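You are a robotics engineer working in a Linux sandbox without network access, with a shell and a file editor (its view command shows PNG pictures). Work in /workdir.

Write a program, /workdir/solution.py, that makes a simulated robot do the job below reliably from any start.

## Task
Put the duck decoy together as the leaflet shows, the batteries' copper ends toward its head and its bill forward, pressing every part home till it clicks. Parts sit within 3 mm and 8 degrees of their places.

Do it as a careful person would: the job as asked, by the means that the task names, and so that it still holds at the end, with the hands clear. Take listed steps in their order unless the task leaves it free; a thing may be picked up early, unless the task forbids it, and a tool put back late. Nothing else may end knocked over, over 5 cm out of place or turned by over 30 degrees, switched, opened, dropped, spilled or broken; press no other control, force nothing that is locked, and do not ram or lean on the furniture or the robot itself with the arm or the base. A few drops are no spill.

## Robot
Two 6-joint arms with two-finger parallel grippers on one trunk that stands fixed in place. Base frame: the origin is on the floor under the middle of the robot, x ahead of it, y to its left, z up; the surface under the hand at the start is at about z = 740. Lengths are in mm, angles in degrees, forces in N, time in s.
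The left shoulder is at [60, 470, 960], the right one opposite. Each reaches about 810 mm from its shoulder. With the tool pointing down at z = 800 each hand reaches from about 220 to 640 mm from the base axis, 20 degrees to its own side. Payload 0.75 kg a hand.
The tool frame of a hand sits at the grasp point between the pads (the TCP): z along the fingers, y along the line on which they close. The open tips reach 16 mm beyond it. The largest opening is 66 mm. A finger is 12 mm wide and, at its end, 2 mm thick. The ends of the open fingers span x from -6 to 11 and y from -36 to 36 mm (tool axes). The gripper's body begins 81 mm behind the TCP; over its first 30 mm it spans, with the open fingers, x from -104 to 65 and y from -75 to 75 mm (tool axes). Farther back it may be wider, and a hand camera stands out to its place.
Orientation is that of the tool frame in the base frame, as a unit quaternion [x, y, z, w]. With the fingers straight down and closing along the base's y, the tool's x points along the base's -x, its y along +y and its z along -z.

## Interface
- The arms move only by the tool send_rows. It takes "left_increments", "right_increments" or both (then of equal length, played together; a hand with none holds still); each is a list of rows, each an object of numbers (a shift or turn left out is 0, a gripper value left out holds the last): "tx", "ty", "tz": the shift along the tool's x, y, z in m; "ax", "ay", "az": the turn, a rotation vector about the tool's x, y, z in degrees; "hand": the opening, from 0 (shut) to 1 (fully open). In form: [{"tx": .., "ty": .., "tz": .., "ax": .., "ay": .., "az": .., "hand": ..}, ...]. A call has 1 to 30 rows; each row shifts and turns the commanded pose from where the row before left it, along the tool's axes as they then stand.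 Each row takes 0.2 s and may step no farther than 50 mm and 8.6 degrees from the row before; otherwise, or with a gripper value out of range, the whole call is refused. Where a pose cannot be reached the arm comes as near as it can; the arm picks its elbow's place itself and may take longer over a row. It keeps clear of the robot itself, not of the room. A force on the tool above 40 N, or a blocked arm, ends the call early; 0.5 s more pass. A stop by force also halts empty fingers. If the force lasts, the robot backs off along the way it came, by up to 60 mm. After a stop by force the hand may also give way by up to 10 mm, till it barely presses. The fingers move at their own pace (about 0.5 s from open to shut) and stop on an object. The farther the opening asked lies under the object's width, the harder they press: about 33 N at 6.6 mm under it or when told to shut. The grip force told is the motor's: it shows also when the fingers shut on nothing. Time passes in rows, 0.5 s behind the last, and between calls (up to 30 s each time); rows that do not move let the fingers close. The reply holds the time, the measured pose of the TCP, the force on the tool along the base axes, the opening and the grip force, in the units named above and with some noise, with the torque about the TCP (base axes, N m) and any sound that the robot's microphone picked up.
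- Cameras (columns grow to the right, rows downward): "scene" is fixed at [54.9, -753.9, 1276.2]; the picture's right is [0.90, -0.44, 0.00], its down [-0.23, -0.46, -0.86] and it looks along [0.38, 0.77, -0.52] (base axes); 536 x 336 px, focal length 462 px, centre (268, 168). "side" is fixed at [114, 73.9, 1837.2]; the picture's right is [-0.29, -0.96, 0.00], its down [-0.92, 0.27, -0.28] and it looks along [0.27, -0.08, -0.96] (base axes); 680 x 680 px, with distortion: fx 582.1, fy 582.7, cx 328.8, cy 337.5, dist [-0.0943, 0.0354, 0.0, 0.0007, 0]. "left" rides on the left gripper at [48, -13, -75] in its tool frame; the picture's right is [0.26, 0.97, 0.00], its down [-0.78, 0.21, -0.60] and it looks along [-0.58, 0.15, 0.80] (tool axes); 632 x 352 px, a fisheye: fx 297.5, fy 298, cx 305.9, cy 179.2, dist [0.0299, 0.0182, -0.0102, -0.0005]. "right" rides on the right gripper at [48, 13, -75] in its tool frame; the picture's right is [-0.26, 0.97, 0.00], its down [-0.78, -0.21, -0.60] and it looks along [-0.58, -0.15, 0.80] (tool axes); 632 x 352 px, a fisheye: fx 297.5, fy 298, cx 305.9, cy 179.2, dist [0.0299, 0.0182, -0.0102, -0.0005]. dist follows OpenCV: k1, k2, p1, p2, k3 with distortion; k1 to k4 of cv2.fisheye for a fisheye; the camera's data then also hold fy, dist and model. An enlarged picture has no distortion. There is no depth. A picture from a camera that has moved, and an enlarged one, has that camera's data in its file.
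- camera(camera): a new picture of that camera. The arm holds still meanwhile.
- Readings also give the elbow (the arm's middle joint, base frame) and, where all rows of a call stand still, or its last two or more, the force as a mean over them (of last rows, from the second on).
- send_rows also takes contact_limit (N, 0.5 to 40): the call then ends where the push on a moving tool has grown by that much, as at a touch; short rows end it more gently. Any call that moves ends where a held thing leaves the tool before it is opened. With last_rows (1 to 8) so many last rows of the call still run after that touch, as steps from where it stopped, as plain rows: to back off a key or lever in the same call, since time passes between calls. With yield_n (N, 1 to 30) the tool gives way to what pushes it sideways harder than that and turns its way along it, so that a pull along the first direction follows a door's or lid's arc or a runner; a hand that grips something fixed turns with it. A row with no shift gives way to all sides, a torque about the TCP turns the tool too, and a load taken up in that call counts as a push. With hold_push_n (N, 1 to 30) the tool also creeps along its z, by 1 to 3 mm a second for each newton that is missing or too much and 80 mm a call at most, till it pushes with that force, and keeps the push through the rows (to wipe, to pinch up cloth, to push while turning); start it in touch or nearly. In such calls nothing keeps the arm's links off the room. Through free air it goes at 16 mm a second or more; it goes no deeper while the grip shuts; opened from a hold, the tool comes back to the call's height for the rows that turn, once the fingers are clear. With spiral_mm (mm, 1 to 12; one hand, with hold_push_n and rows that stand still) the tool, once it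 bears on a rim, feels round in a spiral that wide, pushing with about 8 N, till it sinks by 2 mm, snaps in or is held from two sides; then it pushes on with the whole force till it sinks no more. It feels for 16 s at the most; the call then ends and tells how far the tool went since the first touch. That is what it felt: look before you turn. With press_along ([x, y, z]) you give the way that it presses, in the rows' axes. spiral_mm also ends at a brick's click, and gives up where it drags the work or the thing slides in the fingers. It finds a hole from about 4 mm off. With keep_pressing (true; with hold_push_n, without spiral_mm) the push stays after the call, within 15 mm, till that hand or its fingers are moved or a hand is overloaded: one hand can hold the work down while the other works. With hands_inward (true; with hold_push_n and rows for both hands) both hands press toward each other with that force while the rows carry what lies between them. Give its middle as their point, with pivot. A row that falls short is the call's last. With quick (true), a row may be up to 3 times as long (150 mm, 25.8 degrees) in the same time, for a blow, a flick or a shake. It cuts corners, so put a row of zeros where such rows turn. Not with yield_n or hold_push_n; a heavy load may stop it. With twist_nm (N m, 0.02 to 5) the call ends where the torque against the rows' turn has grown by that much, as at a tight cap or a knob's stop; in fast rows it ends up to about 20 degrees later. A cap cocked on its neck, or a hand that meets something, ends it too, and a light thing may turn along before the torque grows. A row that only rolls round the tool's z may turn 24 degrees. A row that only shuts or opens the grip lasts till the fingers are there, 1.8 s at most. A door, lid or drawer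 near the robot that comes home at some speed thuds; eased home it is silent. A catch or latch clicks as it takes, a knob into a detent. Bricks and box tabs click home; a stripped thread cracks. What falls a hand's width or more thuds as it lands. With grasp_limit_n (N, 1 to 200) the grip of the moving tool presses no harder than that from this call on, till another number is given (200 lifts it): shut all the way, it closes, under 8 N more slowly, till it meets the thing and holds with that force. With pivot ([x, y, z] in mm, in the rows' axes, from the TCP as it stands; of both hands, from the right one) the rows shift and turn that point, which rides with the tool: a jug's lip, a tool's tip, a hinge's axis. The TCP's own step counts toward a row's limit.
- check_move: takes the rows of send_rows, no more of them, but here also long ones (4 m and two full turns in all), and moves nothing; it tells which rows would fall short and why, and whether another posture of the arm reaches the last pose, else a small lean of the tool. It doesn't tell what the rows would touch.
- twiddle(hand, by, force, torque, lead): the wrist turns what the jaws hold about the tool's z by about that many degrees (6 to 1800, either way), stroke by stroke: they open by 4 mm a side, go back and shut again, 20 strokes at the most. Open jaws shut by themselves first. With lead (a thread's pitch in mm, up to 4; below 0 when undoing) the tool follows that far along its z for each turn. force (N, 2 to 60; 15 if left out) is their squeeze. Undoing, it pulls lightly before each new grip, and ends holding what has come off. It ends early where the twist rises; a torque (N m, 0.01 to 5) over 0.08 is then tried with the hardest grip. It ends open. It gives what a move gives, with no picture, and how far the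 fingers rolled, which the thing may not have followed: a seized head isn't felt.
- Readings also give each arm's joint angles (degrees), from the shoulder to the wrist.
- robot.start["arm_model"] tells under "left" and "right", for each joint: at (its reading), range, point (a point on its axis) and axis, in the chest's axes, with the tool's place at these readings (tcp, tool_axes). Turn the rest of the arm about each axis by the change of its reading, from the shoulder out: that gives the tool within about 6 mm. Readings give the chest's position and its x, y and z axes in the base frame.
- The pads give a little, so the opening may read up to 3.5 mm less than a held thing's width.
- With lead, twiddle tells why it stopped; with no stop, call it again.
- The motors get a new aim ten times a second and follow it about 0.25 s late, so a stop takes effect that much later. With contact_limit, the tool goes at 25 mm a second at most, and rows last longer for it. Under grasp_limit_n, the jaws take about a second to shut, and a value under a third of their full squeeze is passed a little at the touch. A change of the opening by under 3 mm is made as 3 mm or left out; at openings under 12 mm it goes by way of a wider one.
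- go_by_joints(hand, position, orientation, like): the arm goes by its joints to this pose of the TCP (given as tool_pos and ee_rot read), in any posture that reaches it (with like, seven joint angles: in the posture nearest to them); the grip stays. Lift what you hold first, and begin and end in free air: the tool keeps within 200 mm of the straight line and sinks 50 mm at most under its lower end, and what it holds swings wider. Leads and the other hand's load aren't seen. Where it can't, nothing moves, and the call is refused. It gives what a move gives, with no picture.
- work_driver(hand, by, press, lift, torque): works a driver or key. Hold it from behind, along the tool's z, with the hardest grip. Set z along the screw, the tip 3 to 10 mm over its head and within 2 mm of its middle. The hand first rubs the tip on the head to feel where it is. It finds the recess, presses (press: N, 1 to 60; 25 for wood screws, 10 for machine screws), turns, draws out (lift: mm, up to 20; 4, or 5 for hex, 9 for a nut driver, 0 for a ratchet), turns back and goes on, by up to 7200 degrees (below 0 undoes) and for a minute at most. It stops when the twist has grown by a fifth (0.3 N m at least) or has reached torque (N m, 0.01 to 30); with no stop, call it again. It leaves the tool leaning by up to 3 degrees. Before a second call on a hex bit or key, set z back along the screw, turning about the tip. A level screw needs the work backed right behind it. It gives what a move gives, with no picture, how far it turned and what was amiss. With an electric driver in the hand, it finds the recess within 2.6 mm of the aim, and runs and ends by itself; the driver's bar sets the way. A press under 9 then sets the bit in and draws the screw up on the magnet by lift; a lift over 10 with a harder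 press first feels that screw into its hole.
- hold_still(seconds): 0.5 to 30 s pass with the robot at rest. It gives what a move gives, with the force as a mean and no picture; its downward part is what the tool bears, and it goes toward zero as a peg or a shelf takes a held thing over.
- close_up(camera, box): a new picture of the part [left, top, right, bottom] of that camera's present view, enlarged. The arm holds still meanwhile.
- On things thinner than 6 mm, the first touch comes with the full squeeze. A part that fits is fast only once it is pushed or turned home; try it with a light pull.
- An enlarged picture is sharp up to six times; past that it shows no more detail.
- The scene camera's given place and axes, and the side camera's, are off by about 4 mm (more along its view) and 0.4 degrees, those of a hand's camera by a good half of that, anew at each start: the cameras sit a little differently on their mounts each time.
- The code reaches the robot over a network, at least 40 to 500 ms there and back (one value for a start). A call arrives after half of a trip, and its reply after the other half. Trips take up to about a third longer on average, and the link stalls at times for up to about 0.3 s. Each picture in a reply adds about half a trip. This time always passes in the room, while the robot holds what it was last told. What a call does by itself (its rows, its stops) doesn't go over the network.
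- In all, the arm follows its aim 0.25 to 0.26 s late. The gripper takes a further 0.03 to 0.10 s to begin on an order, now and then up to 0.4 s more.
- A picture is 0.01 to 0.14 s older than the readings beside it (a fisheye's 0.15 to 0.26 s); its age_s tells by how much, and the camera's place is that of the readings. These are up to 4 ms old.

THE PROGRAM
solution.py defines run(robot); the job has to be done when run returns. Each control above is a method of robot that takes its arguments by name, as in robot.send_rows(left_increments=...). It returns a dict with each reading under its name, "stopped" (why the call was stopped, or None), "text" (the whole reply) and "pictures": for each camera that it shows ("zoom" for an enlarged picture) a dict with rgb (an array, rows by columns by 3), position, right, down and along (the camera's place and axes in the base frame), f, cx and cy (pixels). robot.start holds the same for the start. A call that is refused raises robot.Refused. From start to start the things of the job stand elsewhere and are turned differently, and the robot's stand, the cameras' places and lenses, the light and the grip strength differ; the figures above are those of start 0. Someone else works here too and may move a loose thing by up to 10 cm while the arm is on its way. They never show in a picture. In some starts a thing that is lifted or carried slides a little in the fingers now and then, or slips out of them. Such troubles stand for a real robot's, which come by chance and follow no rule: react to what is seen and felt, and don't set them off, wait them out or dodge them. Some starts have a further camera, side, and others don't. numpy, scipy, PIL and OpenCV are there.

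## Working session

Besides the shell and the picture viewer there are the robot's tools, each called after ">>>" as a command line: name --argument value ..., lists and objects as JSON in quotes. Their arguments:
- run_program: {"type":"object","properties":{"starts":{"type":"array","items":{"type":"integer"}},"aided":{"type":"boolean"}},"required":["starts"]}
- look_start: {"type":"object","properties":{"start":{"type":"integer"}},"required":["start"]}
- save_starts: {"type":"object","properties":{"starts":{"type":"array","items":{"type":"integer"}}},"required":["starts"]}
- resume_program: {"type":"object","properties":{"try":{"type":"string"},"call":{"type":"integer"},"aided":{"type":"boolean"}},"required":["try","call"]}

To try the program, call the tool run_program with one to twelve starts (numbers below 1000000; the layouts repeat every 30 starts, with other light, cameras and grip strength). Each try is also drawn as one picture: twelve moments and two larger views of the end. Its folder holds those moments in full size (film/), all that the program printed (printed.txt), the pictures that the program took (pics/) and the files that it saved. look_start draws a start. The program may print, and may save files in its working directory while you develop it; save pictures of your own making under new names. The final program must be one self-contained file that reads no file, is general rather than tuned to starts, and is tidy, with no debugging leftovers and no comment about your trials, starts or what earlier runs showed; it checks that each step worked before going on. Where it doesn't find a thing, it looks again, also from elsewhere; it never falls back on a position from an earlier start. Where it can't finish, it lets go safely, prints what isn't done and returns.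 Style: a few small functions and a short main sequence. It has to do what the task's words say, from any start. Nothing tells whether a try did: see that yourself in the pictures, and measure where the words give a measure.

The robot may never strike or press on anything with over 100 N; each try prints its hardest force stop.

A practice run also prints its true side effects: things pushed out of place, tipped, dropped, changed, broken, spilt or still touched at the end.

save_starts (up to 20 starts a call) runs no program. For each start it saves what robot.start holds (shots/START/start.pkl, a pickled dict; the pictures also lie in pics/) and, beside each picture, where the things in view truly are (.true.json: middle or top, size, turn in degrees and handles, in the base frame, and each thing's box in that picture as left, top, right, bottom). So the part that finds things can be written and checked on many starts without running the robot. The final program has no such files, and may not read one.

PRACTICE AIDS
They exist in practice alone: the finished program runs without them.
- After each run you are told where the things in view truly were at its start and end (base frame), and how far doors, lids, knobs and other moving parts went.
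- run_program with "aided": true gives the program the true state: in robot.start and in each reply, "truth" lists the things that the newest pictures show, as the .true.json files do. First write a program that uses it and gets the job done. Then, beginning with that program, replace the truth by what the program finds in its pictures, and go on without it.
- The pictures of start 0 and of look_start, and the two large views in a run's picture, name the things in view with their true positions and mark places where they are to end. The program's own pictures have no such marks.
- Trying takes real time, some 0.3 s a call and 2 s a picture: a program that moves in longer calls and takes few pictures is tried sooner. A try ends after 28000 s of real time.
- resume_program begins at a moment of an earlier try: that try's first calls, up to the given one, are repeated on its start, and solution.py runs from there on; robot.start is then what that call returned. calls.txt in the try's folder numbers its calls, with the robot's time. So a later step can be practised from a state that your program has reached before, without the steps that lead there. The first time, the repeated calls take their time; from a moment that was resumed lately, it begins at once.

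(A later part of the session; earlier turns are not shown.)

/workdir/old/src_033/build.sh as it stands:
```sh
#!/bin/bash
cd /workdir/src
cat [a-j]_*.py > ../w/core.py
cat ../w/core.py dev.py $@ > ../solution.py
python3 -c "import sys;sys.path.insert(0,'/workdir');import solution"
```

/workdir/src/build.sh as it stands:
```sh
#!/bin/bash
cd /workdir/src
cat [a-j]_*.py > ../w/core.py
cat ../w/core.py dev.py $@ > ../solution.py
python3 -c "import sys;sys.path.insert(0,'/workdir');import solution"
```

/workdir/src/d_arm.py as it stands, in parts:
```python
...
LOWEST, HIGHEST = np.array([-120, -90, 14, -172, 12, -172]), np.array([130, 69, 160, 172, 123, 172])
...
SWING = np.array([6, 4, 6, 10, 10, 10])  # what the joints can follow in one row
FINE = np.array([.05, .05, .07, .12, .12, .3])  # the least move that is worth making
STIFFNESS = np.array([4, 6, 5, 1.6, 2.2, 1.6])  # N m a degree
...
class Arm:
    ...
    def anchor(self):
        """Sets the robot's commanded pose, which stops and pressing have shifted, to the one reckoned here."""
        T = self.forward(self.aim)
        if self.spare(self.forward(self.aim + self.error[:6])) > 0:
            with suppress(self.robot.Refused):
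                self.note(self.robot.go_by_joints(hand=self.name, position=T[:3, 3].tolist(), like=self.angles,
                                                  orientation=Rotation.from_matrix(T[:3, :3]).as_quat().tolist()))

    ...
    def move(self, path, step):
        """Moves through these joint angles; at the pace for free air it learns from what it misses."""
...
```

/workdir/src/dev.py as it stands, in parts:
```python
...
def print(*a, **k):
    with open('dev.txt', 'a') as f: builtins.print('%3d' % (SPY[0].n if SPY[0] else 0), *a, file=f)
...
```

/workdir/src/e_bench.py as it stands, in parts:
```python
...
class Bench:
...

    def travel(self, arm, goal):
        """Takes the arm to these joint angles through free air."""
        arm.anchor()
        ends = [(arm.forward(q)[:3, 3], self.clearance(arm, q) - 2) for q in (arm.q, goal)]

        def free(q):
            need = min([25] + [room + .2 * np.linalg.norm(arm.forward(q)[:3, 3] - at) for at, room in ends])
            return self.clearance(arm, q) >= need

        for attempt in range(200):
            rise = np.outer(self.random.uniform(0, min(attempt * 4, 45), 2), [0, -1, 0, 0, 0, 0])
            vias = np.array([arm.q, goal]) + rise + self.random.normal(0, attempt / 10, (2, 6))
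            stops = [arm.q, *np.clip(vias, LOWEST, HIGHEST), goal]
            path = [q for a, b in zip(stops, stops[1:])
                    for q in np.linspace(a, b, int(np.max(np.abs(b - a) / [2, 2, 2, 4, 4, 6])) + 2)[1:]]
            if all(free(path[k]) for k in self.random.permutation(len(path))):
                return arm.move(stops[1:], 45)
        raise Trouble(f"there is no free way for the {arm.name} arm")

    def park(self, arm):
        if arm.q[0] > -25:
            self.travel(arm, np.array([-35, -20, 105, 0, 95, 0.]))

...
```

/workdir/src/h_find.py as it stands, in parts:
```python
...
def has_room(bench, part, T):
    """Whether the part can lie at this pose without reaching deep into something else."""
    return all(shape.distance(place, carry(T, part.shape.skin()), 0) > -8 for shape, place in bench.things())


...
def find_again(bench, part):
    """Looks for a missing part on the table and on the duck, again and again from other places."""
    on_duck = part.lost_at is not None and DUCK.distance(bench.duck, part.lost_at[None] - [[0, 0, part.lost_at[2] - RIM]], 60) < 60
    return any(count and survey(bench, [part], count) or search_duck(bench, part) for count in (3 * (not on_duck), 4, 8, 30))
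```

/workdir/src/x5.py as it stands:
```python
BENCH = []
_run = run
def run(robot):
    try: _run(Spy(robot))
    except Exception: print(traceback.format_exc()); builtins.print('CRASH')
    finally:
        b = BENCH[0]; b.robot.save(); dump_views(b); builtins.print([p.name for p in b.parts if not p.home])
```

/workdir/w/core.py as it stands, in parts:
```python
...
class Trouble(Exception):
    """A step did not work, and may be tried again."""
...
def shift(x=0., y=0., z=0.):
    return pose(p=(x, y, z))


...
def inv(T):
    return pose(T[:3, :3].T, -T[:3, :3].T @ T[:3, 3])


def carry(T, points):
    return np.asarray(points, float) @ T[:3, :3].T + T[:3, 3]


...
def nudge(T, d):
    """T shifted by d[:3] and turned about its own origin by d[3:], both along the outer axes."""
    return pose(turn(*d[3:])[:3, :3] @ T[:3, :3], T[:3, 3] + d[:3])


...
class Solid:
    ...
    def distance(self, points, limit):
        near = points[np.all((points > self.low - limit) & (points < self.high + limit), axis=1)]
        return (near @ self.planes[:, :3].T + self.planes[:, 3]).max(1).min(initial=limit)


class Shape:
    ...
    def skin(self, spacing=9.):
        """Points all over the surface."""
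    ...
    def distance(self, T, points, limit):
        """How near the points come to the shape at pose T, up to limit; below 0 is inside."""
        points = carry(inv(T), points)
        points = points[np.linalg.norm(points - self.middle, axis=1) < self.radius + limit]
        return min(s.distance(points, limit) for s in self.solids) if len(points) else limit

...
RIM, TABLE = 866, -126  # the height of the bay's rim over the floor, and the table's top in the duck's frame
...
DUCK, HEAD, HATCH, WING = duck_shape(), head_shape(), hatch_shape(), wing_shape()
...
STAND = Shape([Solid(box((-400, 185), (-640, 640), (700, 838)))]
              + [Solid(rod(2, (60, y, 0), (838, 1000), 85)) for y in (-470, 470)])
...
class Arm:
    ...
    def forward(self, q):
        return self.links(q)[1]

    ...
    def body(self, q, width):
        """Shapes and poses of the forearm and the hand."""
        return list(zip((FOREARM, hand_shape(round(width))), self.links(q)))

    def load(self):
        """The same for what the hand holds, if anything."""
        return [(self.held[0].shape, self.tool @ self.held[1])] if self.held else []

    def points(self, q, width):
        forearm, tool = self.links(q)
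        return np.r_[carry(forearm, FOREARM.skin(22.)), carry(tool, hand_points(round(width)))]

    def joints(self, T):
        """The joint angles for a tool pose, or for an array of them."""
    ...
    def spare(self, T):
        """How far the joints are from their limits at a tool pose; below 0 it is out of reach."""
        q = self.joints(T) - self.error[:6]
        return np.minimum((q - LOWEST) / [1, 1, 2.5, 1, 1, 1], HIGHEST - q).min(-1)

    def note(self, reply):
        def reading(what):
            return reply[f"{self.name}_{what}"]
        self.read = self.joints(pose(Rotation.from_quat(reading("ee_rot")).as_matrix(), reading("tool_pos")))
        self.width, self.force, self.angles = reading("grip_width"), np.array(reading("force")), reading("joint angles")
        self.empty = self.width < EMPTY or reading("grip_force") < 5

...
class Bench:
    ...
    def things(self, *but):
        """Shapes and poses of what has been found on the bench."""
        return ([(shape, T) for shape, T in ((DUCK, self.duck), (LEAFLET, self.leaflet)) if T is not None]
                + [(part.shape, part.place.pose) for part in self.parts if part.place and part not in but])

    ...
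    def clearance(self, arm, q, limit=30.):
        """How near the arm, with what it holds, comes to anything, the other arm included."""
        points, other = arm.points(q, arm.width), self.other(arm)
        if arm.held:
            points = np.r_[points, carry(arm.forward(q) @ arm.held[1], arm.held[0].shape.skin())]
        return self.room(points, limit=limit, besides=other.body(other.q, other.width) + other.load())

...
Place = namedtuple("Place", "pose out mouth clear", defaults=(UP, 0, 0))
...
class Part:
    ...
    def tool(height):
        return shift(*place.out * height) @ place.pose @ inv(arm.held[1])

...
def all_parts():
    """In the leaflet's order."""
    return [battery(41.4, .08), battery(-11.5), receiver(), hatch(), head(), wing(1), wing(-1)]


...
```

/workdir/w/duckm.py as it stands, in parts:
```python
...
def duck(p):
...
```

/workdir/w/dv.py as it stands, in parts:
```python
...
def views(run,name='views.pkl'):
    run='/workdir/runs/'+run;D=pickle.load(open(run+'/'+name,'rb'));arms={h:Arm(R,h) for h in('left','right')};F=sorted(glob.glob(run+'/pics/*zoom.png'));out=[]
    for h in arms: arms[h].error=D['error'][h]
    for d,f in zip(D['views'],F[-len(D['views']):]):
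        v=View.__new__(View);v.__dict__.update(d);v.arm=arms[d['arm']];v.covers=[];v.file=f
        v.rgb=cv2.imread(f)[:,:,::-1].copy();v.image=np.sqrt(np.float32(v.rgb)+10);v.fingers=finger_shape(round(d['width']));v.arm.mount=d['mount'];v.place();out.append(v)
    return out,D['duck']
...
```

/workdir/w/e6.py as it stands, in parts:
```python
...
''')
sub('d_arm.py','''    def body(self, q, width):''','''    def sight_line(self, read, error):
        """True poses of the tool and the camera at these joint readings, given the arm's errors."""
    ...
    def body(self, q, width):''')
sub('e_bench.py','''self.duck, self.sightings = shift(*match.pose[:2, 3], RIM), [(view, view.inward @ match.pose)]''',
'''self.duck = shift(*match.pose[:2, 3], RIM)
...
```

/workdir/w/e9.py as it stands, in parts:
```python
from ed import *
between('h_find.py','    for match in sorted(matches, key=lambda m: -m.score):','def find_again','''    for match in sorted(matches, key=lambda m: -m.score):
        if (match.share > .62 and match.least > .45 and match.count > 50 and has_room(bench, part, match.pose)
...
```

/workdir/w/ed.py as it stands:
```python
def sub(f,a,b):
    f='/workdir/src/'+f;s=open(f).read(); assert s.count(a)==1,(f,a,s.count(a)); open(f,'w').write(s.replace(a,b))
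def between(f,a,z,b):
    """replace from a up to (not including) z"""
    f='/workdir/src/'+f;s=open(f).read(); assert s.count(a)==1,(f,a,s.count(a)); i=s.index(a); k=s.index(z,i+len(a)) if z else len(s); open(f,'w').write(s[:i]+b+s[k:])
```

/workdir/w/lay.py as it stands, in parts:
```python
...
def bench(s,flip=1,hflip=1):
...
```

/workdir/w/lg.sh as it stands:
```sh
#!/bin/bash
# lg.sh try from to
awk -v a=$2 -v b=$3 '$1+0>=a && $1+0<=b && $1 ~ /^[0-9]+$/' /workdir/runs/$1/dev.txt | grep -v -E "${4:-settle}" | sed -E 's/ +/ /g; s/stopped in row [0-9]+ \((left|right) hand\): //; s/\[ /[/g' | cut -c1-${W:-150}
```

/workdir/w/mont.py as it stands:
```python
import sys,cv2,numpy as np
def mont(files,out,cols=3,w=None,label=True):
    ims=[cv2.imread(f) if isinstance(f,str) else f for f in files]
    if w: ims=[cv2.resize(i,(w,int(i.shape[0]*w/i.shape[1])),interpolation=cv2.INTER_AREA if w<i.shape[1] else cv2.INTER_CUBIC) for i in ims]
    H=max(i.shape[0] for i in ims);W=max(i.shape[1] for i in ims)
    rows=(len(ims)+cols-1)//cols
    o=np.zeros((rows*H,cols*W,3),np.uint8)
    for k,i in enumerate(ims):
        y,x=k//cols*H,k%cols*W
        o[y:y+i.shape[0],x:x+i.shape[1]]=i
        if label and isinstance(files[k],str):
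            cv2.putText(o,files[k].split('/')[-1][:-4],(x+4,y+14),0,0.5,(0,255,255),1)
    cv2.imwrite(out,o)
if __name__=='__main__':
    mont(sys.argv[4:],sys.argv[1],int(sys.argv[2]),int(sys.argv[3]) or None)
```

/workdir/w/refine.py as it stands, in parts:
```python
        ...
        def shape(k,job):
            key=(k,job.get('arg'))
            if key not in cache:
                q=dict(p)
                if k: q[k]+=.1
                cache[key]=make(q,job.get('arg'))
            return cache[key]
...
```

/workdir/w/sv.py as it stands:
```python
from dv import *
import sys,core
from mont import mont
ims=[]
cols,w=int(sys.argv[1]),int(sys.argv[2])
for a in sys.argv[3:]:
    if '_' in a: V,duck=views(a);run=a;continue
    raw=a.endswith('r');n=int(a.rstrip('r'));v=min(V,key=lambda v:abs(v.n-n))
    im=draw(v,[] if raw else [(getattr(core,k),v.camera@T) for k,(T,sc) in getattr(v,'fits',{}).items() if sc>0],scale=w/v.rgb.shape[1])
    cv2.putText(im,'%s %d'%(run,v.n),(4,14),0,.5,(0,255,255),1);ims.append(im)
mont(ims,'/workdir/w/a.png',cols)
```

```bash
cd /workdir; python3 w/sm.py 033 | cut -c1-900; W=170 w/lg.sh 033_start51 70 135 "settle|survey|blob|near|sight" | head -60
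```

```text
033_start25  | s0:123 TR26 I snap>  | s1:156 TR26 [165 right arm : held thing left tool; comm] V171 TR26 [184 right arm : held thing left tool; comm] V190 TR26 I snap>8  | s2:225 TL26 HR25 HL26 I snap>8  | s3:290 TL47 I snap>14  | s4:321 TR35 HL41 thud stop335 [335 right arm : held thing left tool; comm] V347 TR35 HL41 I poke snap>14  | s5:414 TL15 I f snap>20  | s6:447 TR15 HL4 HR15 I f snap>26  | calls 518 real 1095 s robot 1109.2
033_start42  | s0:91 TR50 HL26 I HR50 HL26 I poke snap>20  | s1:200 TL26 I snap>  | s2:231 TL26 HR14 HL26 I poke snap>20  | s3:311 TL12 I snap>14  | s4:341 TR35 HL41 I poke snap>20  | s5:407 TL15 I f snap>20  | s6:440 TR15 HL4 HR15 I snap>26 f  | calls 509 real 1038 s robot 1121.3
033_start44  | s0:87 TR50 HL26 I snap>  | s1:138 TR50 HL26 I snap>8  | s2:185 TL26 HR25 HL26 I snap>14  | s3:251 TL47 I snap>14  | s4:281 TR35 HL41 I poke snap>32  | s5:348 TL15 [353 wing is not as it was seen before] TL15 I f snap>44  | s6:391 TR15 HL4 HR15 I snap>  | calls 465 real 970 s robot 981.1
033_start47  | s0:92 TR26 I snap>8  | s1:122 TR26 I snap>8  | s2:154 TL25 HR26 HL25 HR26 I f poke snap>8  | s3:252 TL47 I poke snap>20  | s4:301 TR35 HL35 I poke snap>20  | s5:366 TL15 I f [392 wing caught on its way in] I [401 wing has slid in fingers] HR4 HL15 I f [455 wing caught on its way in] I [464 wing has slid in fingers] HR4 HL15 I snap>14  | s6:519 TR15 HL4 HR15 I f snap>20  | calls 587 real 1276 s robot 1285.6
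033_start50  | s0:94 TR50 [98 battery is no longer where it was] V101 TR50 HL26 I snap> pop None 148 poke snap>  | s1:161 TR26 HL26 I snap>8  | s2:215 TL26 HR25 HL26 I snap>14  | s3:281 TL47 I snap>20  | s4:312 TR35 HL41 I poke snap>26  | s5:378 TL15 I f snap>14  | s6:409 TR15 HL4 HR15 I [455 there is no free way for left arm] I [456 there is no free way for left arm] I [457 there is no free way for left arm] I [458 there is no free way for left arm] I [459 there is no free way for left arm] I [460 there is no free way for left arm] I [461 there is no free way for left arm] I [462 there is no free way for left arm] I [463 there is no free way for left arm] I [464 there is no free way for left arm] I [465 there is no free way for left arm] I [466 there is no free way for left arm] I [467 there is no free way for left arm] I [468 there is no free way for left arm] I [469 there is no free w
033_start51  | s0:105 TR26 HL26 [116 right arm : held thing left tool; comm] V122 TL26 I snap>  | s1:159 TL50 w0.0/50@167 [170 fingers missed battery] TL26 pop None 184 I snap>8 pop None 206 poke snap>14  | s2:219 TL26 HR25 HL26 I snap>8  | s3:282 TL47 I poke snap>14  | s4:325 TR35 HL41 I poke snap>14  | s5:389 TL15 I snap>20 f  | s6:415 TL15 HR4 HL15 I f snap>14  | calls 483 real 977 s robot 1008.3
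033_start52  | s0:84 TR26 [95 right arm : held thing left tool; comm] V107 TR50 [115 battery is no longer where it was] V124 TR50 HL26 HR26 I snap>  | s1:195 TR26 I snap>8  | s2:227 TL25 HR26 I poke snap>20  | s3:291 TL47 [301 left arm : held thing left tool; comma] V307 TL47 HR60 HL47 I snap>14  | s4:380 TR35 HL35 I poke snap>26  | s5:451 TL15 I f snap>26  | s6:487 TR15 HL4 HR15 I f snap>26  | calls 561 real 1146 s robot 1195.4
033_start55  | s0:108 TR26 [114 battery is no longer where it was] V117 TR26 I snap>14 pop None 149 poke snap>8  | s1:163 TR26 I snap>14  | s2:199 TL25 [205 receiver is not as it was seen before] TL26 HR25 HL26 I f poke snap>8  | s3:288 TL47 I snap>14  | s4:321 TR35 HL41 I poke snap>14  | s5:385 TL15 I f snap>14  | s6:421 TR15 HL4 HR15 I thud None493 [495 wing has not clicked] TR15 [500 wing is no longer where it was] V509 TR15 I snap>44 f  | calls 541 real 1207 s robot 1236.3
 72 leaflet [203.7 -90.8 -126. -0.1 0. 0.9] 1.00 149
 75 leaflet [204.1 -91.4 -124.2 -0.4 0. 1. ] 1.00 299
105 battery [68.7 -238. -113.9 -2.6 -0.4 -156.2]
105 battery [46.9 -104.7 -114.9 0.4 -2.4 -0.6]
105 receiver [58.6 123.6 -117.6 65.2 71.9 -69.9]
105 hatch [75.9 386. -122.5 0.3 0.8 110.2]
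105 head [79.2 -395. -109.2 40.9 -98.8 -103. ]
105 wing [-109. 135. -109.4 0.9 0.9 -0.6]
105 wing [-106.2 -134.1 -110.4 1.9 2.3 179.8]
105 STATE s0 call 105 time 240.9 real 254
105 battery 21 R26[0.6 0.3 -0.7] L26[0.4 -0.3 -0.8] L26[0.3 -0. -1. ] [535.7 8.6 751.4]
109 look battery [-1.1 -0.3 1.2 0.4 -1.7 -0.3] 0.96 214
111 at grasp [-0.8 -1.4 -1. -0. 0.4 -0.2] [-2.5 -2.7 2.3]
112 width 25.0 26 [0.1 -1.5 -1.4 0. 0.1 -0.3] [-1.7 -2.5 0.7]
114 in hand [-1.7 0.5 2. -1. -0.8 -1.1] 0.97 67 slid [-1.8 0.6 2.2 -1.1 -0.8 -1.3] 0.97 67
114 battery 19 held L26[0.1 -0.2 -1. ] L26[0.3 -0. -1. ] [415.7 65.9 894.5]
116 ** None the held thing left the tool; the comma []
116 the right arm was stopped: the held thing left the tool; the commanded pose is now the measured one
117 opened [-0.3 0.1 -0.1]
118 back [-13.7 3.4 -16.7]
127 battery 10 L26[0.1 -0.3 -1. ] L26[-0.3 0. -1. ] [489.1 19.4 753.5]
131 look battery [0.3 0.3 0.4 -0.2 0.8 0.1] 1.00 229
134 at grasp [-0.6 -0.1 -0. 0.2 0. -0.2] [-3.9 4.3 1.3]
135 width 25.0 26 [0.2 -0.7 -0.2 0.2 -0.1 0.1] [-5.2 5.3 0.7]
```

```bash
cd /workdir; W=170 w/lg.sh 033_start51 159 219 "settle|sight" | head -70
```

```text
159 look battery [-0.1 -0.3 1.1 -0.1 2.5 -1. ] 0.94 164
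159 STATE s1 call 159 time 348.1 real 350
159 battery 40 L50[0. 0.2 -1. ] R26[0.1 0.8 -0.6] L26[-0.1 -0.3 -0.9] L26[0.3 -0. -1. ] [513.9 141.9 750.4]
163 look battery [-2.1 -0.7 1.9 -1.3 2.3 3.9] 0.88 204
166 at grasp [1.3 -0.6 0.2 -0.2 -0.2 -0.1] [1.3 -1.2 1. ]
167 width 0.0 50 [1.4 0.4 -1.2 0. -0.3 -0.3] [0.2 1.2 0.4]
169 back [-1.7 1.7 -13.7]
170 the fingers missed the battery
176 duck [0.2 1.2 -0.1 -0. 0.1 0.1] 0.91 490
176 duck [0.1 0.3 0.3 0. 0.1 0.1] 0.97 485
176 on duck [40.4 -0.8 -10.3 166.4 -4. 1.9] 0.81 0.63 72
176 battery 16 L26[0. -0. -1.] L26[0. -0. -1.] [507.3 245.8 855.1]
180 look battery [-0.2 1.6 -6.1 -0.2 5.1 1. ] 0.89 171
182 at grasp [1.5 -0.5 1.3 -0.1 -0.3 0. ] [1.2 -0.3 1.7]
183 width 25.0 26 [1.4 -1. 1. -0.1 -0.3 0. ] [-0.4 0.9 2.4]
184 ** pop None []
185 in hand [-0.4 1.3 1.6 1.9 -0.3 -0.5] 0.90 142 slid [-0.4 1.3 1.6 0.6 -0.3 -0.4] 0.89 142
185 battery 4 held L26[-0. 0. -1.] [455.5 246.6 848.8]
188 in hand [0.3 0.2 0.3 -0. -0.1 0. ] 0.92 142 slid [0.1 0.4 1. 0.2 -0.7 0.5] 0.93 140
191 duck [-0.1 0.1 -0.4 -0.3 0.1 0. ] 0.91 327
191 duck [-0.6 0.6 -0.6 -0.2 0.1 -0. ] 0.96 301
191 wide [-5.1 10.2 -10.5 -29. -2.1 -3.4] 0.53 216 False
191 second [0.2 -0.1 -0.7 -1.5 -1.4 0.7] 2 0.58 239
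197 above [0.5 -0.6 -0.4 -0.1 -0. -0.1] F [4.6 -2.6 -0.9]
198 in 18 [-0.6 0. -0.4 -0.2 -0.3 -0.2] F [0.8 -0.6 0.9] 25.0 False
199 in 13 [1.2 -0.9 0.2 -0.3 -0.4 -0.2] F [-3.6 2.5 -0.1] 25.0 False
200 in 8 [-0.5 -0.6 -0.6 -0.2 -0. -0.2] F [1.9 -1.1 0.5] 25.0 False
201 in 3 [-0.3 -0.1 -0.2 -0.2 -0.1 -0.2] F [1.4 -0.2 0.1] 25.0 False
202 in -2 [1.8 -0.2 2.9 -0.3 -0.7 -0.2] F [-1.4 1.8 6.9] 25.0 False
203 press 8 [1.9 -0.1 0.2 -0.2 -0.5 -0.2] F [-1. -0.1 9. ] 25.0 False
204 ** snap None []
204 press 14 [1.2 -0. 0.2 -0.1 -0.4 -0.2] F [0. 0. 15.6] 25.0 True
205 press 0.0 [0.5 0.1 0.7 0. -0. -0.2] F [-0.7 1.6 -3.6] 25.0 True
206 ** pop None []
206 opened [0.1 -0.2 0.2]
207 back [0.3 0.9 -9.6]
208 poke left [0. 0. -1.]
212 wide [-4.1 0. 7.4 -22.3 3.9 1.1] 0.68 261 False
212 look battery [-0.1 0.4 -1.1 0.4 -2. -0.7] 0.74 242
214 at grasp [-0.3 0.1 0.8 -0.1 -0. -0. ] [-0.5 -0.5 9.6]
215 ** snap None []
215 press 8 [0.1 -0. -0.1 -0. -0.1 -0.1] F [0.4 -0.4 16.9] 0.0 True
216 press 0.0 [-0.2 0. 0.3 0. -0. 0. ] F [0.4 -0.5 5.3] 0.0 True
217 back [-0.1 0.4 -8.6]
219 wide [-2.9 0.5 5.4 21. 1.7 -1.5] 0.77 256 False
219 look battery [-2.9 0.4 5.7 0.8 1.7 -0.1] 0.74 255
219 STATE s2 call 219 time 467.6 real 457
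219 receiver 35 L26[-0.1 -0. -1. ] R25[-0. 1. 0.1] L26[0.2 -0.5 -0.8] L26[-0.3 0. -1. ] [525.5 370.2 747.8]
```

```bash
cd /workdir; W=170 w/lg.sh 033_start50 135 161 "sight" | head -40;  W=170 w/lg.sh 033_start50 436 457 "settle|sight" | head -30
```

```text
135 in hand [0.1 0.2 -0.3 -0. -0.1 -0.2] 0.96 100 slid [0.4 0.2 -0.9 -0.2 -0.3 -0.3] 0.96 102
138 duck [0.2 0.4 0.8 -0.2 -0.1 0.1] 0.89 505
138 duck [-0.3 -0. -0.8 0.1 0.1 0.1] 0.88 363
138 wide [-0.1 -0.4 -1.1 -15.3 -1.4 1.2] 0.79 231 False
138 second [-0.1 -0.4 -1.1 -0.6 -1.4 1.3] 2 0.79 230
141 settle [-1.3 -1. -0.8] [[0.0, -0.01, -0.32], [-0.02, 0.02, 0.0]]
142 settle [0.5 -0. -0.6] [[0.03, -0.01, -0.37], [-0.02, 0.01, 0.0]]
142 above [0.5 -0. -0.6 -0.1 -0.1 -0.1] F [-4.7 4.2 -0.9]
143 in 18 [-0.9 0.7 -1.8 0.3 0.3 0. ] F [0.9 -0.4 0.3] 25.0 False
144 in 13 [-1.7 0.9 -1.6 0.5 0.6 0. ] F [-0.3 0.5 0.6] 25.0 False
145 in 8 [-1.2 0.7 1.4 0.1 0.3 -0. ] F [2.3 -1.4 0.7] 25.0 False
146 in 3 [-1.6 -0.3 0.7 -0.1 0.4 0.1] F [1.1 -0.8 2.9] 25.0 False
147 ** snap None []
147 in -2 [-2.3 -1.2 2.5 -0.2 0.4 0.3] F [-0.4 -0.5 13.7] 25.0 True
148 ** pop None []
148 opened [0.3 1.6 -3.2]
149 back [1.2 0.9 -14. ]
150 poke left [-0. -0. -1.]
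154 wide [0.9 1.6 -0.9 -4.6 1. -0.4] 0.71 205 False
154 look battery [0.9 1.7 -0.9 0.7 0.8 -0.4] 0.73 206
155 settle [-1.3 -0.1 0. ] [[0.04, 0.23, -0.52], [-0.02, -0.0, 0.02]]
156 at grasp [0. 0.5 0.3 0.3 0.1 -0. ] [0.9 -0.9 7.1]
157 ** snap None []
157 press 8 [0.2 0. -0.1 -0.1 -0.2 -0. ] F [0.7 0. 14.3] 0.0 True
158 press 0.0 [0.6 -0.4 2.7 -0.1 -0.1 -0.1] F [3.2 -2.4 1. ] 0.0 True
159 back [0.5 0.6 -11.1]
161 wide [-1.8 -0.1 -0.7 -22.8 0.6 0. ] 0.74 205 False
161 look battery [-1.8 -0.1 -0.6 0.5 0.3 -0.1] 0.72 204
161 STATE s1 call 161 time 395.9 real 387
161 battery 20 R26[0.8 0.1 -0.6] L26[-0.1 -0.9 -0.5] L26[0.3 -0. -1. ] [603.4 -204.9 753.5]
436 in hand [-0.2 0.7 2.5 -0.7 0.3 0.5] 0.96 229 slid [-0.5 0.7 4. -0.5 0.4 0.5] 0.97 229
436 wing 14 held R15[0.1 0.8 -0.6] R15[0.7 0.2 -0.7] [487.6 -137.9 853.4]
441 in hand [0.3 0.4 1.1 0.1 0.2 -0.3] 0.98 228 slid [0.3 0.4 1.7 0.2 0.3 -0.3] 0.97 228
445 look wing [0.7 3.6 2.2 0.7 -1.1 -0.5] 0.96 190
449 at grasp [0.4 -0.2 0.1 0.2 -0.1 -0. ] [-2.8 -1.6 1.4]
450 width 14.9 15 [0.7 -0. -0.2 -0. -0.1 -0. ] [-3.8 -1.9 2.2]
451 opened [-0.3 -0.5 -1.3]
452 back [-3.9 -0.3 -8.4]
454 in hand [-0.8 0.4 2.2 0.8 -0.4 -0.7] 0.88 217 slid [-0.8 0.4 2.2 0.8 -0.4 -0.7] 0.88 217
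454 wing 1 held R16[0.7 0.2 -0.7] [459.4 19.8 824.9]
455 there is no free way for the left arm
455 wing 1 held R16[0.7 0.2 -0.7] [459.4 19.8 824.9]
456 there is no free way for the left arm
456 wing 1 held R16[0.7 0.2 -0.7] [459.4 19.8 824.9]
457 there is no free way for the left arm
457 wing 1 held R16[0.7 0.2 -0.7] [459.4 19.8 824.9]
```

```bash
cd /workdir/w; cat cl.py; cat > t34.py <<'E'
from dv import *
import sys,time
run='033_start50';V,duck=views(run);b=Bench(R,all_parts());b.duck=duck
D=pickle.load(open(f'/workdir/runs/{run}/s6.pkl','rb'));b.leaflet=D['leaflet']
for p,d in zip(b.parts,D['parts']): p.place=d['place'] and Place(*d['place'][:4])
L=pickle.load(open(f'/workdir/runs/{run}/log.pkl','rb'))
for a,d in zip(b.arms,D['arms']): a.error=d['error'];a.note([l for l in L if l['n']<=455 and 'left_ee_rot' in l][-1]);print(a.name,a.q,a.tool[:3,3],a.tool[:3,2],a.width)
v=min(V,key=lambda v:abs(v.n-454));p=b.parts[6];p.place=None
r,l=b.arms;r.held=(p,inv(v.tool)@v.camera@v.fits['WING'][0]);print(r.tool@r.held[1])
goal=np.array([-35, -20, 105, 0, 95, 0.])
print(b.clearance(l,l.q),b.clearance(l,goal))
for q in np.linspace(l.q,goal,40)[:20]:
    P=l.points(q,l.width);print(q,l.forward(q)[:3,3],'%.0f'%b.clearance(l,q),[round(s.distance(T,P,99)) for s,T in r.body(r.q,r.width)+r.load()+b.things()[:2]+[(STAND,np.eye(4))]])
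E
python3 t34.py
```

```text
import pickle,sys,numpy as np
from scipy.spatial.transform import Rotation as R
np.set_printoptions(precision=1,suppress=True,linewidth=200)
L=pickle.load(open('/workdir/runs/%s/log.pkl'%sys.argv[1],'rb'));a=sys.argv[2]
for r in L[int(sys.argv[3])-1:int(sys.argv[4])]:
    if a+'_tool_pos' not in r: continue
    rows=r['args'].get(a+'_increments',[])
    tot=np.array([[x.get(k,0) for k in('tx','ty','tz')] for x in rows]).sum(0)*1000 if rows else ''
    print(r['n'],r['call'][:4],len(rows),tot,'pos',np.array(r[a+'_tool_pos']),'z',(R.from_quat(r[a+'_ee_rot']).as_matrix()[:,2]*10).round(),'F',np.array(r[a+'_force']).round(),'w',r[a+'_grip_width'],r[a+'_grip_force'],(r.get('stopped') or '')[:17],r.get('heard') or '')
right [22.64 32.24 99.8  80.08 47.57 17.59] [ 480.63 -137.23  872.  ] [ 0.1   0.83 -0.55] 14.9
left [  75.18   42.88   93.11 -121.79   58.24  -43.73] [351.37 -66.94 910.08] [ 0.87 -0.48 -0.07] 10.8
[[  -0.59   -0.64    0.49  492.67]
 [   0.44    0.25    0.86 -133.32]
 [  -0.68    0.72    0.13  854.71]
 [   0.      0.      0.      1.  ]]
19.8963636171627 30.0
[  75.18   42.88   93.11 -121.79   58.24  -43.73] [351.37 -66.94 910.08] 20 [99, 84, 20, 37, 99, 40]
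[  72.36   41.27   93.42 -118.67   59.19  -42.61] [381.22 -43.34 921.81] 15 [99, 95, 15, 33, 99, 52]
[  69.53   39.66   93.72 -115.55   60.13  -41.48] [408.87 -17.76 932.88] 14 [99, 99, 30, 14, 99, 63]
[  66.71   38.04   94.03 -112.42   61.07  -40.36] [434.18   9.56 943.31] 0 [99, 99, 19, 0, 99, 74]
[  63.88   36.43   94.33 -109.3    62.01  -39.24] [457.05  38.36 953.08] -2 [99, 99, 39, -2, 99, 86]
[  61.06   34.82   94.64 -106.18   62.96  -38.12] [477.36  68.38 962.2 ] -2 [99, 99, 73, 2, 99, 97]
[  58.23   33.21   94.94 -103.06   63.9   -37.  ] [495.08  99.34 970.67] -1 [99, 99, 93, 6, 99, 99]
[ 55.41  31.59  95.25 -99.93  64.84 -35.88] [510.15 131.   978.5 ] -2 [99, 99, 99, 15, 99, 99]
[ 52.58  29.98  95.55 -96.81  65.78 -34.76] [522.59 163.06 985.7 ] 12 [99, 99, 99, 21, 99, 99]
[ 49.76  28.37  95.86 -93.69  66.73 -33.64] [532.42 195.29 992.3 ] 25 [99, 99, 99, 31, 99, 99]
[ 46.93  26.76  96.16 -90.56  67.67 -32.51] [539.67 227.42 998.31] 30 [99, 99, 99, 41, 99, 99]
[ 44.1   25.14  96.47 -87.44  68.61 -31.39] [ 544.44  259.22 1003.77] 30 [99, 99, 99, 52, 99, 99]
[ 41.28  23.53  96.77 -84.32  69.55 -30.27] [ 546.81  290.46 1008.69] 30 [99, 99, 99, 65, 99, 99]
[ 38.45  21.92  97.08 -81.2   70.5  -29.15] [ 546.9   320.93 1013.12] 30 [99, 99, 99, 83, 99, 99]
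[ 35.63  20.31  97.38 -78.07  71.44 -28.03] [ 544.85  350.44 1017.09] 30 [99, 99, 99, 94, 99, 99]
[ 32.8   18.7   97.69 -74.95  72.38 -26.91] [ 540.81  378.82 1020.63] 30 [99, 99, 99, 99, 99, 99]
[ 29.98  17.08  97.99 -71.83  73.32 -25.79] [ 534.93  405.91 1023.79] 30 [99, 99, 99, 99, 99, 99]
[ 27.15  15.47  98.29 -68.7   74.27 -24.67] [ 527.4   431.59 1026.61] 30 [99, 99, 99, 99, 99, 99]
[ 24.33  13.86  98.6  -65.58  75.21 -23.55] [ 518.39  455.75 1029.13] 30 [99, 99, 99, 99, 99, 99]
[ 21.5   12.25  98.9  -62.46  76.15 -22.42] [ 508.08  478.29 1031.41] 30 [99, 99, 99, 99, 99, 99]
```

```bash
cd /workdir/w; cat > e10.py <<'E'
from ed import *
between('e_bench.py','    def travel(self, arm, goal):','    def park(self, arm):','''    def free_way(self, arm, goal):
        """The stops on a free way to these joint angles; random ways grow from both its ends till two meet."""
        ends = [(arm.forward(q)[:3, 3], self.clearance(arm, q) - 2) for q in (arm.q, goal)]
        trees = [[arm.q]], [[goal]]

        def free(q):
            need = min([25] + [room + .2 * np.linalg.norm(arm.forward(q)[:3, 3] - at) for at, room in ends])
            return self.clearance(arm, q) >= need

        def passable(a, b):
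            between = np.linspace(a, b, int(np.max(np.abs(b - a) / STRIDE)) + 2)
            return all(free(q) for q in self.random.permutation(between))

        if passable(arm.q, goal):
            return [goal]
        for count in range(1500):
            mine, others = trees[count % 2], trees[1 - count % 2]
            way = mine[int(len(mine) * self.random.uniform() ** 3)]
            stop = way[-1] + self.random.normal(0, min(count / 20, 4), 6) * STRIDE
            stop[1] -= self.random.uniform(0, min(5 + count * 2, 45)) * self.random.uniform() ** (count // 40 % 2 * 4)
            if np.all((stop > LOWEST) & (stop < HIGHEST)) and passable(way[-1], stop):
                mine.append(way + [stop])
                for other in others[0], others[-1]:
                    if passable(stop, other[-1]):
                        return (mine[-1] + other[::-1])[::1 - count % 2 * 2][1:]
        raise Trouble(f"there is no free way for the {arm.name} arm")

    def travel(self, arm, goal):
        arm.anchor()
        arm.move(self.free_way(arm, goal), 45)

''')
sub('d_arm.py','FINE = np','STRIDE = np.array([2, 2, 2, 4, 4, 6])  # between the postures at which a way is checked\nFINE = np')
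sub('h_find.py','''    return all(shape.distance(place, carry(T, part.shape.skin()), 0) > -8 for shape, place in bench.things())''',
'''    skin, middle = carry(T, part.shape.skin()), carry(T, [part.shape.middle])
    return all(shape.distance(at, skin, 0) > -8 and shape.distance(at, middle, 2) > 1 for shape, at in bench.things())''')
sub('h_find.py','''    on_duck = part.lost_at is not None and DUCK.distance(bench.duck, part.lost_at[None] - [[0, 0, part.lost_at[2] - RIM]], 60) < 60
''','''    on_duck = part.lost_at is not None and np.all(abs(carry(inv(bench.duck), part.lost_at) - [20, 0, 300]) < [140, 70, 340])
''')
E
python3 e10.py; cd ../src; ./build.sh x5.py; cd ../w; sed -i '/^for q in np.linspace/,$d' t34.py; cat >> t34.py <<'E'
for k in range(6):
    t=time.time()
    try: w=b.free_way(l,goal);print(len(w),'%.1f s'%(time.time()-t),np.round(w[0]-l.q))
    except Trouble: print('fail',time.time()-t)
# random pairs of near postures
r.held=None;r.read=goal-r.error[:6];rng=np.random.default_rng(1);Q=[]
while len(Q)<60:
    q=rng.uniform(LOWEST+3,HIGHEST-3)
    T=l.forward(q)
    if T[2,2]<0 and T[2,3]<950 and np.linalg.norm(T[:2,3]-duck[:2,3])<350 and 8<b.clearance(l,q)<29: Q.append(q)
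out=[]
for a,c in zip(Q[::2],Q[1::2]):
    l.read=a-l.error[:6];t=time.time()
    try: w=b.free_way(l,c);out.append((len(w),round(time.time()-t,1),round(np.abs(np.diff([a]+w,axis=0)).max(1).sum()/np.abs(c-a).max(),1)))
    except Trouble: out.append(('fail',round(time.time()-t)))
print(out)
E
export OMP_NUM_THREADS=1 OPENBLAS_NUM_THREADS=1; python3 t34.py | tail -7 | sed 's/np.float64//g'
```

```text
3 17.6 s [ 3. -1.  6.  7. 19.  6.]
fail 31.6939058303833
3 2.5 s [ 1. -2.  6. -7. -2. -7.]
4 11.4 s [ -4.  -8.   4.  13. -18.  -1.]
3 3.8 s [ 3. -0.  4.  5. 17. -4.]
3 4.9 s [ -1.  -5.  -1.  12. -20. -29.]
[(2, 0.2, (1.0)), (3, 0.4, (1.5)), (4, 0.3, (1.2)), (3, 0.1, (1.0)), (3, 0.4, (1.2)), (4, 0.3, (1.1)), (3, 0.2, (1.4)), (3, 0.2, (1.2)), (3, 0.2, (1.2)), (3, 0.5, (1.1)), (3, 0.2, (1.1)), (1, 0.1, (1.0)), (4, 0.2, (1.1)), (3, 0.2, (1.1)), (4, 0.3, (1.2)), (3, 0.2, (1.0)), (3, 0.3, (1.2)), (3, 0.1, (1.3)), (3, 0.3, (1.1)), (2, 0.2, (1.0)), (4, 0.4, (1.2)), (4, 0.2, (1.1)), (3, 0.1, (1.1)), (7, 2.9, (1.6)), (5, 0.2, (1.2)), (2, 0.0, (1.1)), (5, 0.3, (1.2)), (5, 0.3, (1.1)), (4, 0.3, (1.3)), (2, 0.1, (1.0))]
```

```bash
cd /workdir/w; cat > e11.py <<'E'
from ed import *
between('e_bench.py','            way = mine[int(len(mine)','                mine.append(way','''            way = mine[int(len(mine) * self.random.uniform() ** 2)]
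            back, rise, wobble = self.random.uniform(0, [60, 150, min(count / 20, 3)])
            T = shift(z=rise) @ arm.forward(way[-1]) @ shift(z=-back)
            T = nudge(T, self.random.normal(0, wobble, 6) * [15, 15, 15, 5, 5, 5])
            stop = arm.joints(T)
            if arm.spare(T) > 0 and passable(way[-1], stop):
''')
E
python3 e11.py; cd ../src; ./build.sh x5.py; cd ../w;export OMP_NUM_THREADS=1 OPENBLAS_NUM_THREADS=1; python3 t34.py | tail -7 | sed 's/np.float64//g'
```

```text
4 4.8 s [ 1. -0.  4. -4.  4.  5.]
3 2.9 s [ 1. -3.  7. -3.  4.  1.]
4 2.0 s [  4.   2.  -2.   9.  12. -16.]
3 1.6 s [ -1.  -9.  15. -10.   4.  14.]
3 11.3 s [ 1. -5. 10.  7. 13. 17.]
4 9.2 s [ 0. -3.  5. -8.  2.  6.]
[(2, 0.1, (1.2)), (4, 0.2, (1.5)), (3, 0.2, (1.1)), (3, 0.1, (1.0)), (2, 0.1, (1.2)), (4, 0.2, (1.1)), (2, 0.1, (1.2)), (2, 0.1, (1.3)), (3, 0.1, (1.2)), (2, 0.2, (1.0)), (2, 0.1, (1.0)), (1, 0.1, (1.0)), (2, 0.1, (1.0)), (4, 0.2, (1.3)), (4, 0.2, (1.2)), (2, 0.1, (1.1)), (4, 0.2, (1.1)), (3, 0.2, (2.3)), (2, 0.1, (1.0)), (2, 0.2, (1.0)), (6, 0.5, (1.1)), (4, 0.1, (1.2)), (2, 0.1, (1.2)), (5, 3.3, (1.4)), (3, 0.2, (1.1)), (2, 0.1, (1.5)), (3, 0.1, (1.1)), (4, 0.2, (1.3)), (4, 0.2, (1.1)), (2, 0.1, (1.0))]
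```

```bash
cd /workdir; W=150 w/lg.sh 033_start47 366 402 "settle|sight|duck" | head -50;  echo; W=150 w/lg.sh 033_start55 466 496 "settle|sight|duck" | head -40
```

```text
366 wide [0.1 -1.8 2. 1.2 -1.4 1.2] 0.76 288 False
366 look head [0. -1.8 2.1 1.2 -1.4 1.2] 0.76 288
366 STATE s5 call 366 time 774.0 real 747
366 wing 2 L15[0. -0.2 -1. ] L15[0. -0.3 -1. ] [315.6 29.6 751. ]
372 look wing [-0.6 0.4 5.4 -2.7 1.2 0. ] 0.99 187
374 at grasp [1.1 0. -0.4 0.1 -0.2 0.4] [-2.6 2.9 1.5]
375 width 14.9 15 [1.4 -0.9 -0.5 -0.1 -0.2 0.4] [-2.1 3.9 2.2]
377 in hand [-0.9 -1.6 -1.3 -0.3 0.7 -0.9] 0.89 56 slid [-0.9 -1.6 -1.4 -0.1 0.6 -0.8] 0.88 57
377 wing 1 held L16[0. -0.2 -1. ] [459. -32.5 822.5]
380 in hand [0.1 -0. -0. -0. 0. 0. ] 0.86 56 slid [0.2 -0.1 -0.4 -0.1 0.2 -0. ] 0.86 56
383 wide [0.1 0.1 0.7 -1.2 2.7 0.2] 0.71 78 False
383 second [0.1 -0. 0.6 -0.2 -0.3 0. ] 2 0.68 79
390 above [0.1 -0.2 0. -0.1 0.1 0.5] F [2.6 -3.4 -1.1]
391 in 11 [0.7 5.4 -1.1 0.9 0.5 0. ] F [-9.5 15.7 3.7] 14.9 False
392 ** None it sank and bears again, or is held from [[-1.3, -6.9, -3.7]]
392 felt [-1. 9.5 -4.8 3.9 1.3 2.2] F [-4.1 5. -4.2] 14.9 False
392 the wing caught on its way in
393 wing 1 held L16[0. -0.2 -1. ] [459. -32.5 822.5]
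396 in hand [-0. -0.1 0. -0. 0. 0.1] 0.17 40 slid [-2.5 -1.3 -7.1 -0.3 18. 1.2] 0.82 51
399 second [-0.4 0.2 -1.6 -0.2 1.5 -0.5] 2 0.92 198
401 the wing has slid in the fingers
401 wing 28 held R4[0. 0.5 -0.9] L15[-0.1 -0.8 -0.6] L15[0.3 -0.3 -0.9] [274.1 86.9 871.2]

471 in hand [-0.1 -0.1 -0.1 0.1 -0. -0.1] 0.69 62 slid [-1.4 -0.3 3.4 0.4 3.6 2. ] 0.94 62
474 wide [-3.3 3.4 1.4 -2.6 3.1 0.3] 0.82 119 True
474 second [-3.3 3.4 1.4 -2.6 3.1 0.3] 2 0.82 119
481 above [0.5 -0.6 0.3 0.2 -0.1 -0.1] F [0.5 0.5 1.6]
482 in 11 [-0.6 -1.2 -0.2 0.3 0.5 -0.4] F [-4. -7.4 3.8] 15.5 False
483 in 4 [1.8 -6.6 -0.9 0.4 0.6 -1.4] F [-2.9 -9.1 4.3] 15.5 False
484 in -2 [3.4 -8.6 -1. 0.3 0.4 -1.8] F [-4. -11.8 6.1] 14.9 False
485 press 8 [4.6 -5.7 -1.4 0.5 0.4 -1.1] F [-13.1 -17.2 8.9] 14.9 False
486 press 14 [4.9 -5.4 -1.3 0.6 0.4 -0.9] F [-5.6 -15.4 1.1] 14.9 False
487 press 20 [5.4 -5.2 -1.7 0.6 0.5 -0.8] F [-6. -22.9 5.7] 14.9 False
488 press 26 [5.5 -4.9 -1.8 0.7 0.5 -0.8] F [-8.1 -28.8 3.3] 14.9 False
489 press 32 [5.5 -4.6 -1.9 0.7 0.5 -0.8] F [-4.9 -31.2 1.9] 14.9 False
490 press 38 [5.5 -2.3 -1.8 0.8 0.5 -0.4] F [-2. -32.6 0.4] 14.9 False
491 press 44 [5.3 1.4 -1.3 0.4 0.5 0.1] F [-3.6 -34.8 -0.3] 14.9 False
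492 press 0.0 [5.1 0.4 -0.9 0. 0.2 -0.2] F [2.5 -0.1 0.9] 14.5 False
493 ** thud None []
493 opened [-0.1 0.3 0.3]
494 back [0.4 1.3 -8.2]
495 the wing has not clicked
495 wing 5 R15[0.3 0.3 -0.9] R15[0.3 0.3 -0.9] [415.8 -78.7 822.5]
```

```bash
cd /workdir/w; python3 sv.py 3 400 033_start47 380 383 399 033_start55 471 474 474r; cd ..; for s in 25 42 44 47 50 51 52 55; do awk -v s=$s '/wing.*held/{w=1} /STATE/{w=0} w&&/ second /{print s, $1, $(NF-1), $NF}' runs/033_start$s/dev.txt | tr '\n' ';'; done
```

```text
25 433 0.69 214;25 503 0.93 138;42 422 0.75 367;42 495 0.76 79;44 370 0.75 342;44 447 0.73 324;47 383 0.68 79;47 399 0.92 198;47 446 0.81 364;47 462 0.74 392;47 505 0.71 73;47 573 0.69 119;50 394 0.74 334;51 404 0.58 420;51 467 0.89 159;52 469 0.88 352;52 542 0.86 121;55 406 0.79 364;55 474 0.82 119;55 529 0.83 139;
```

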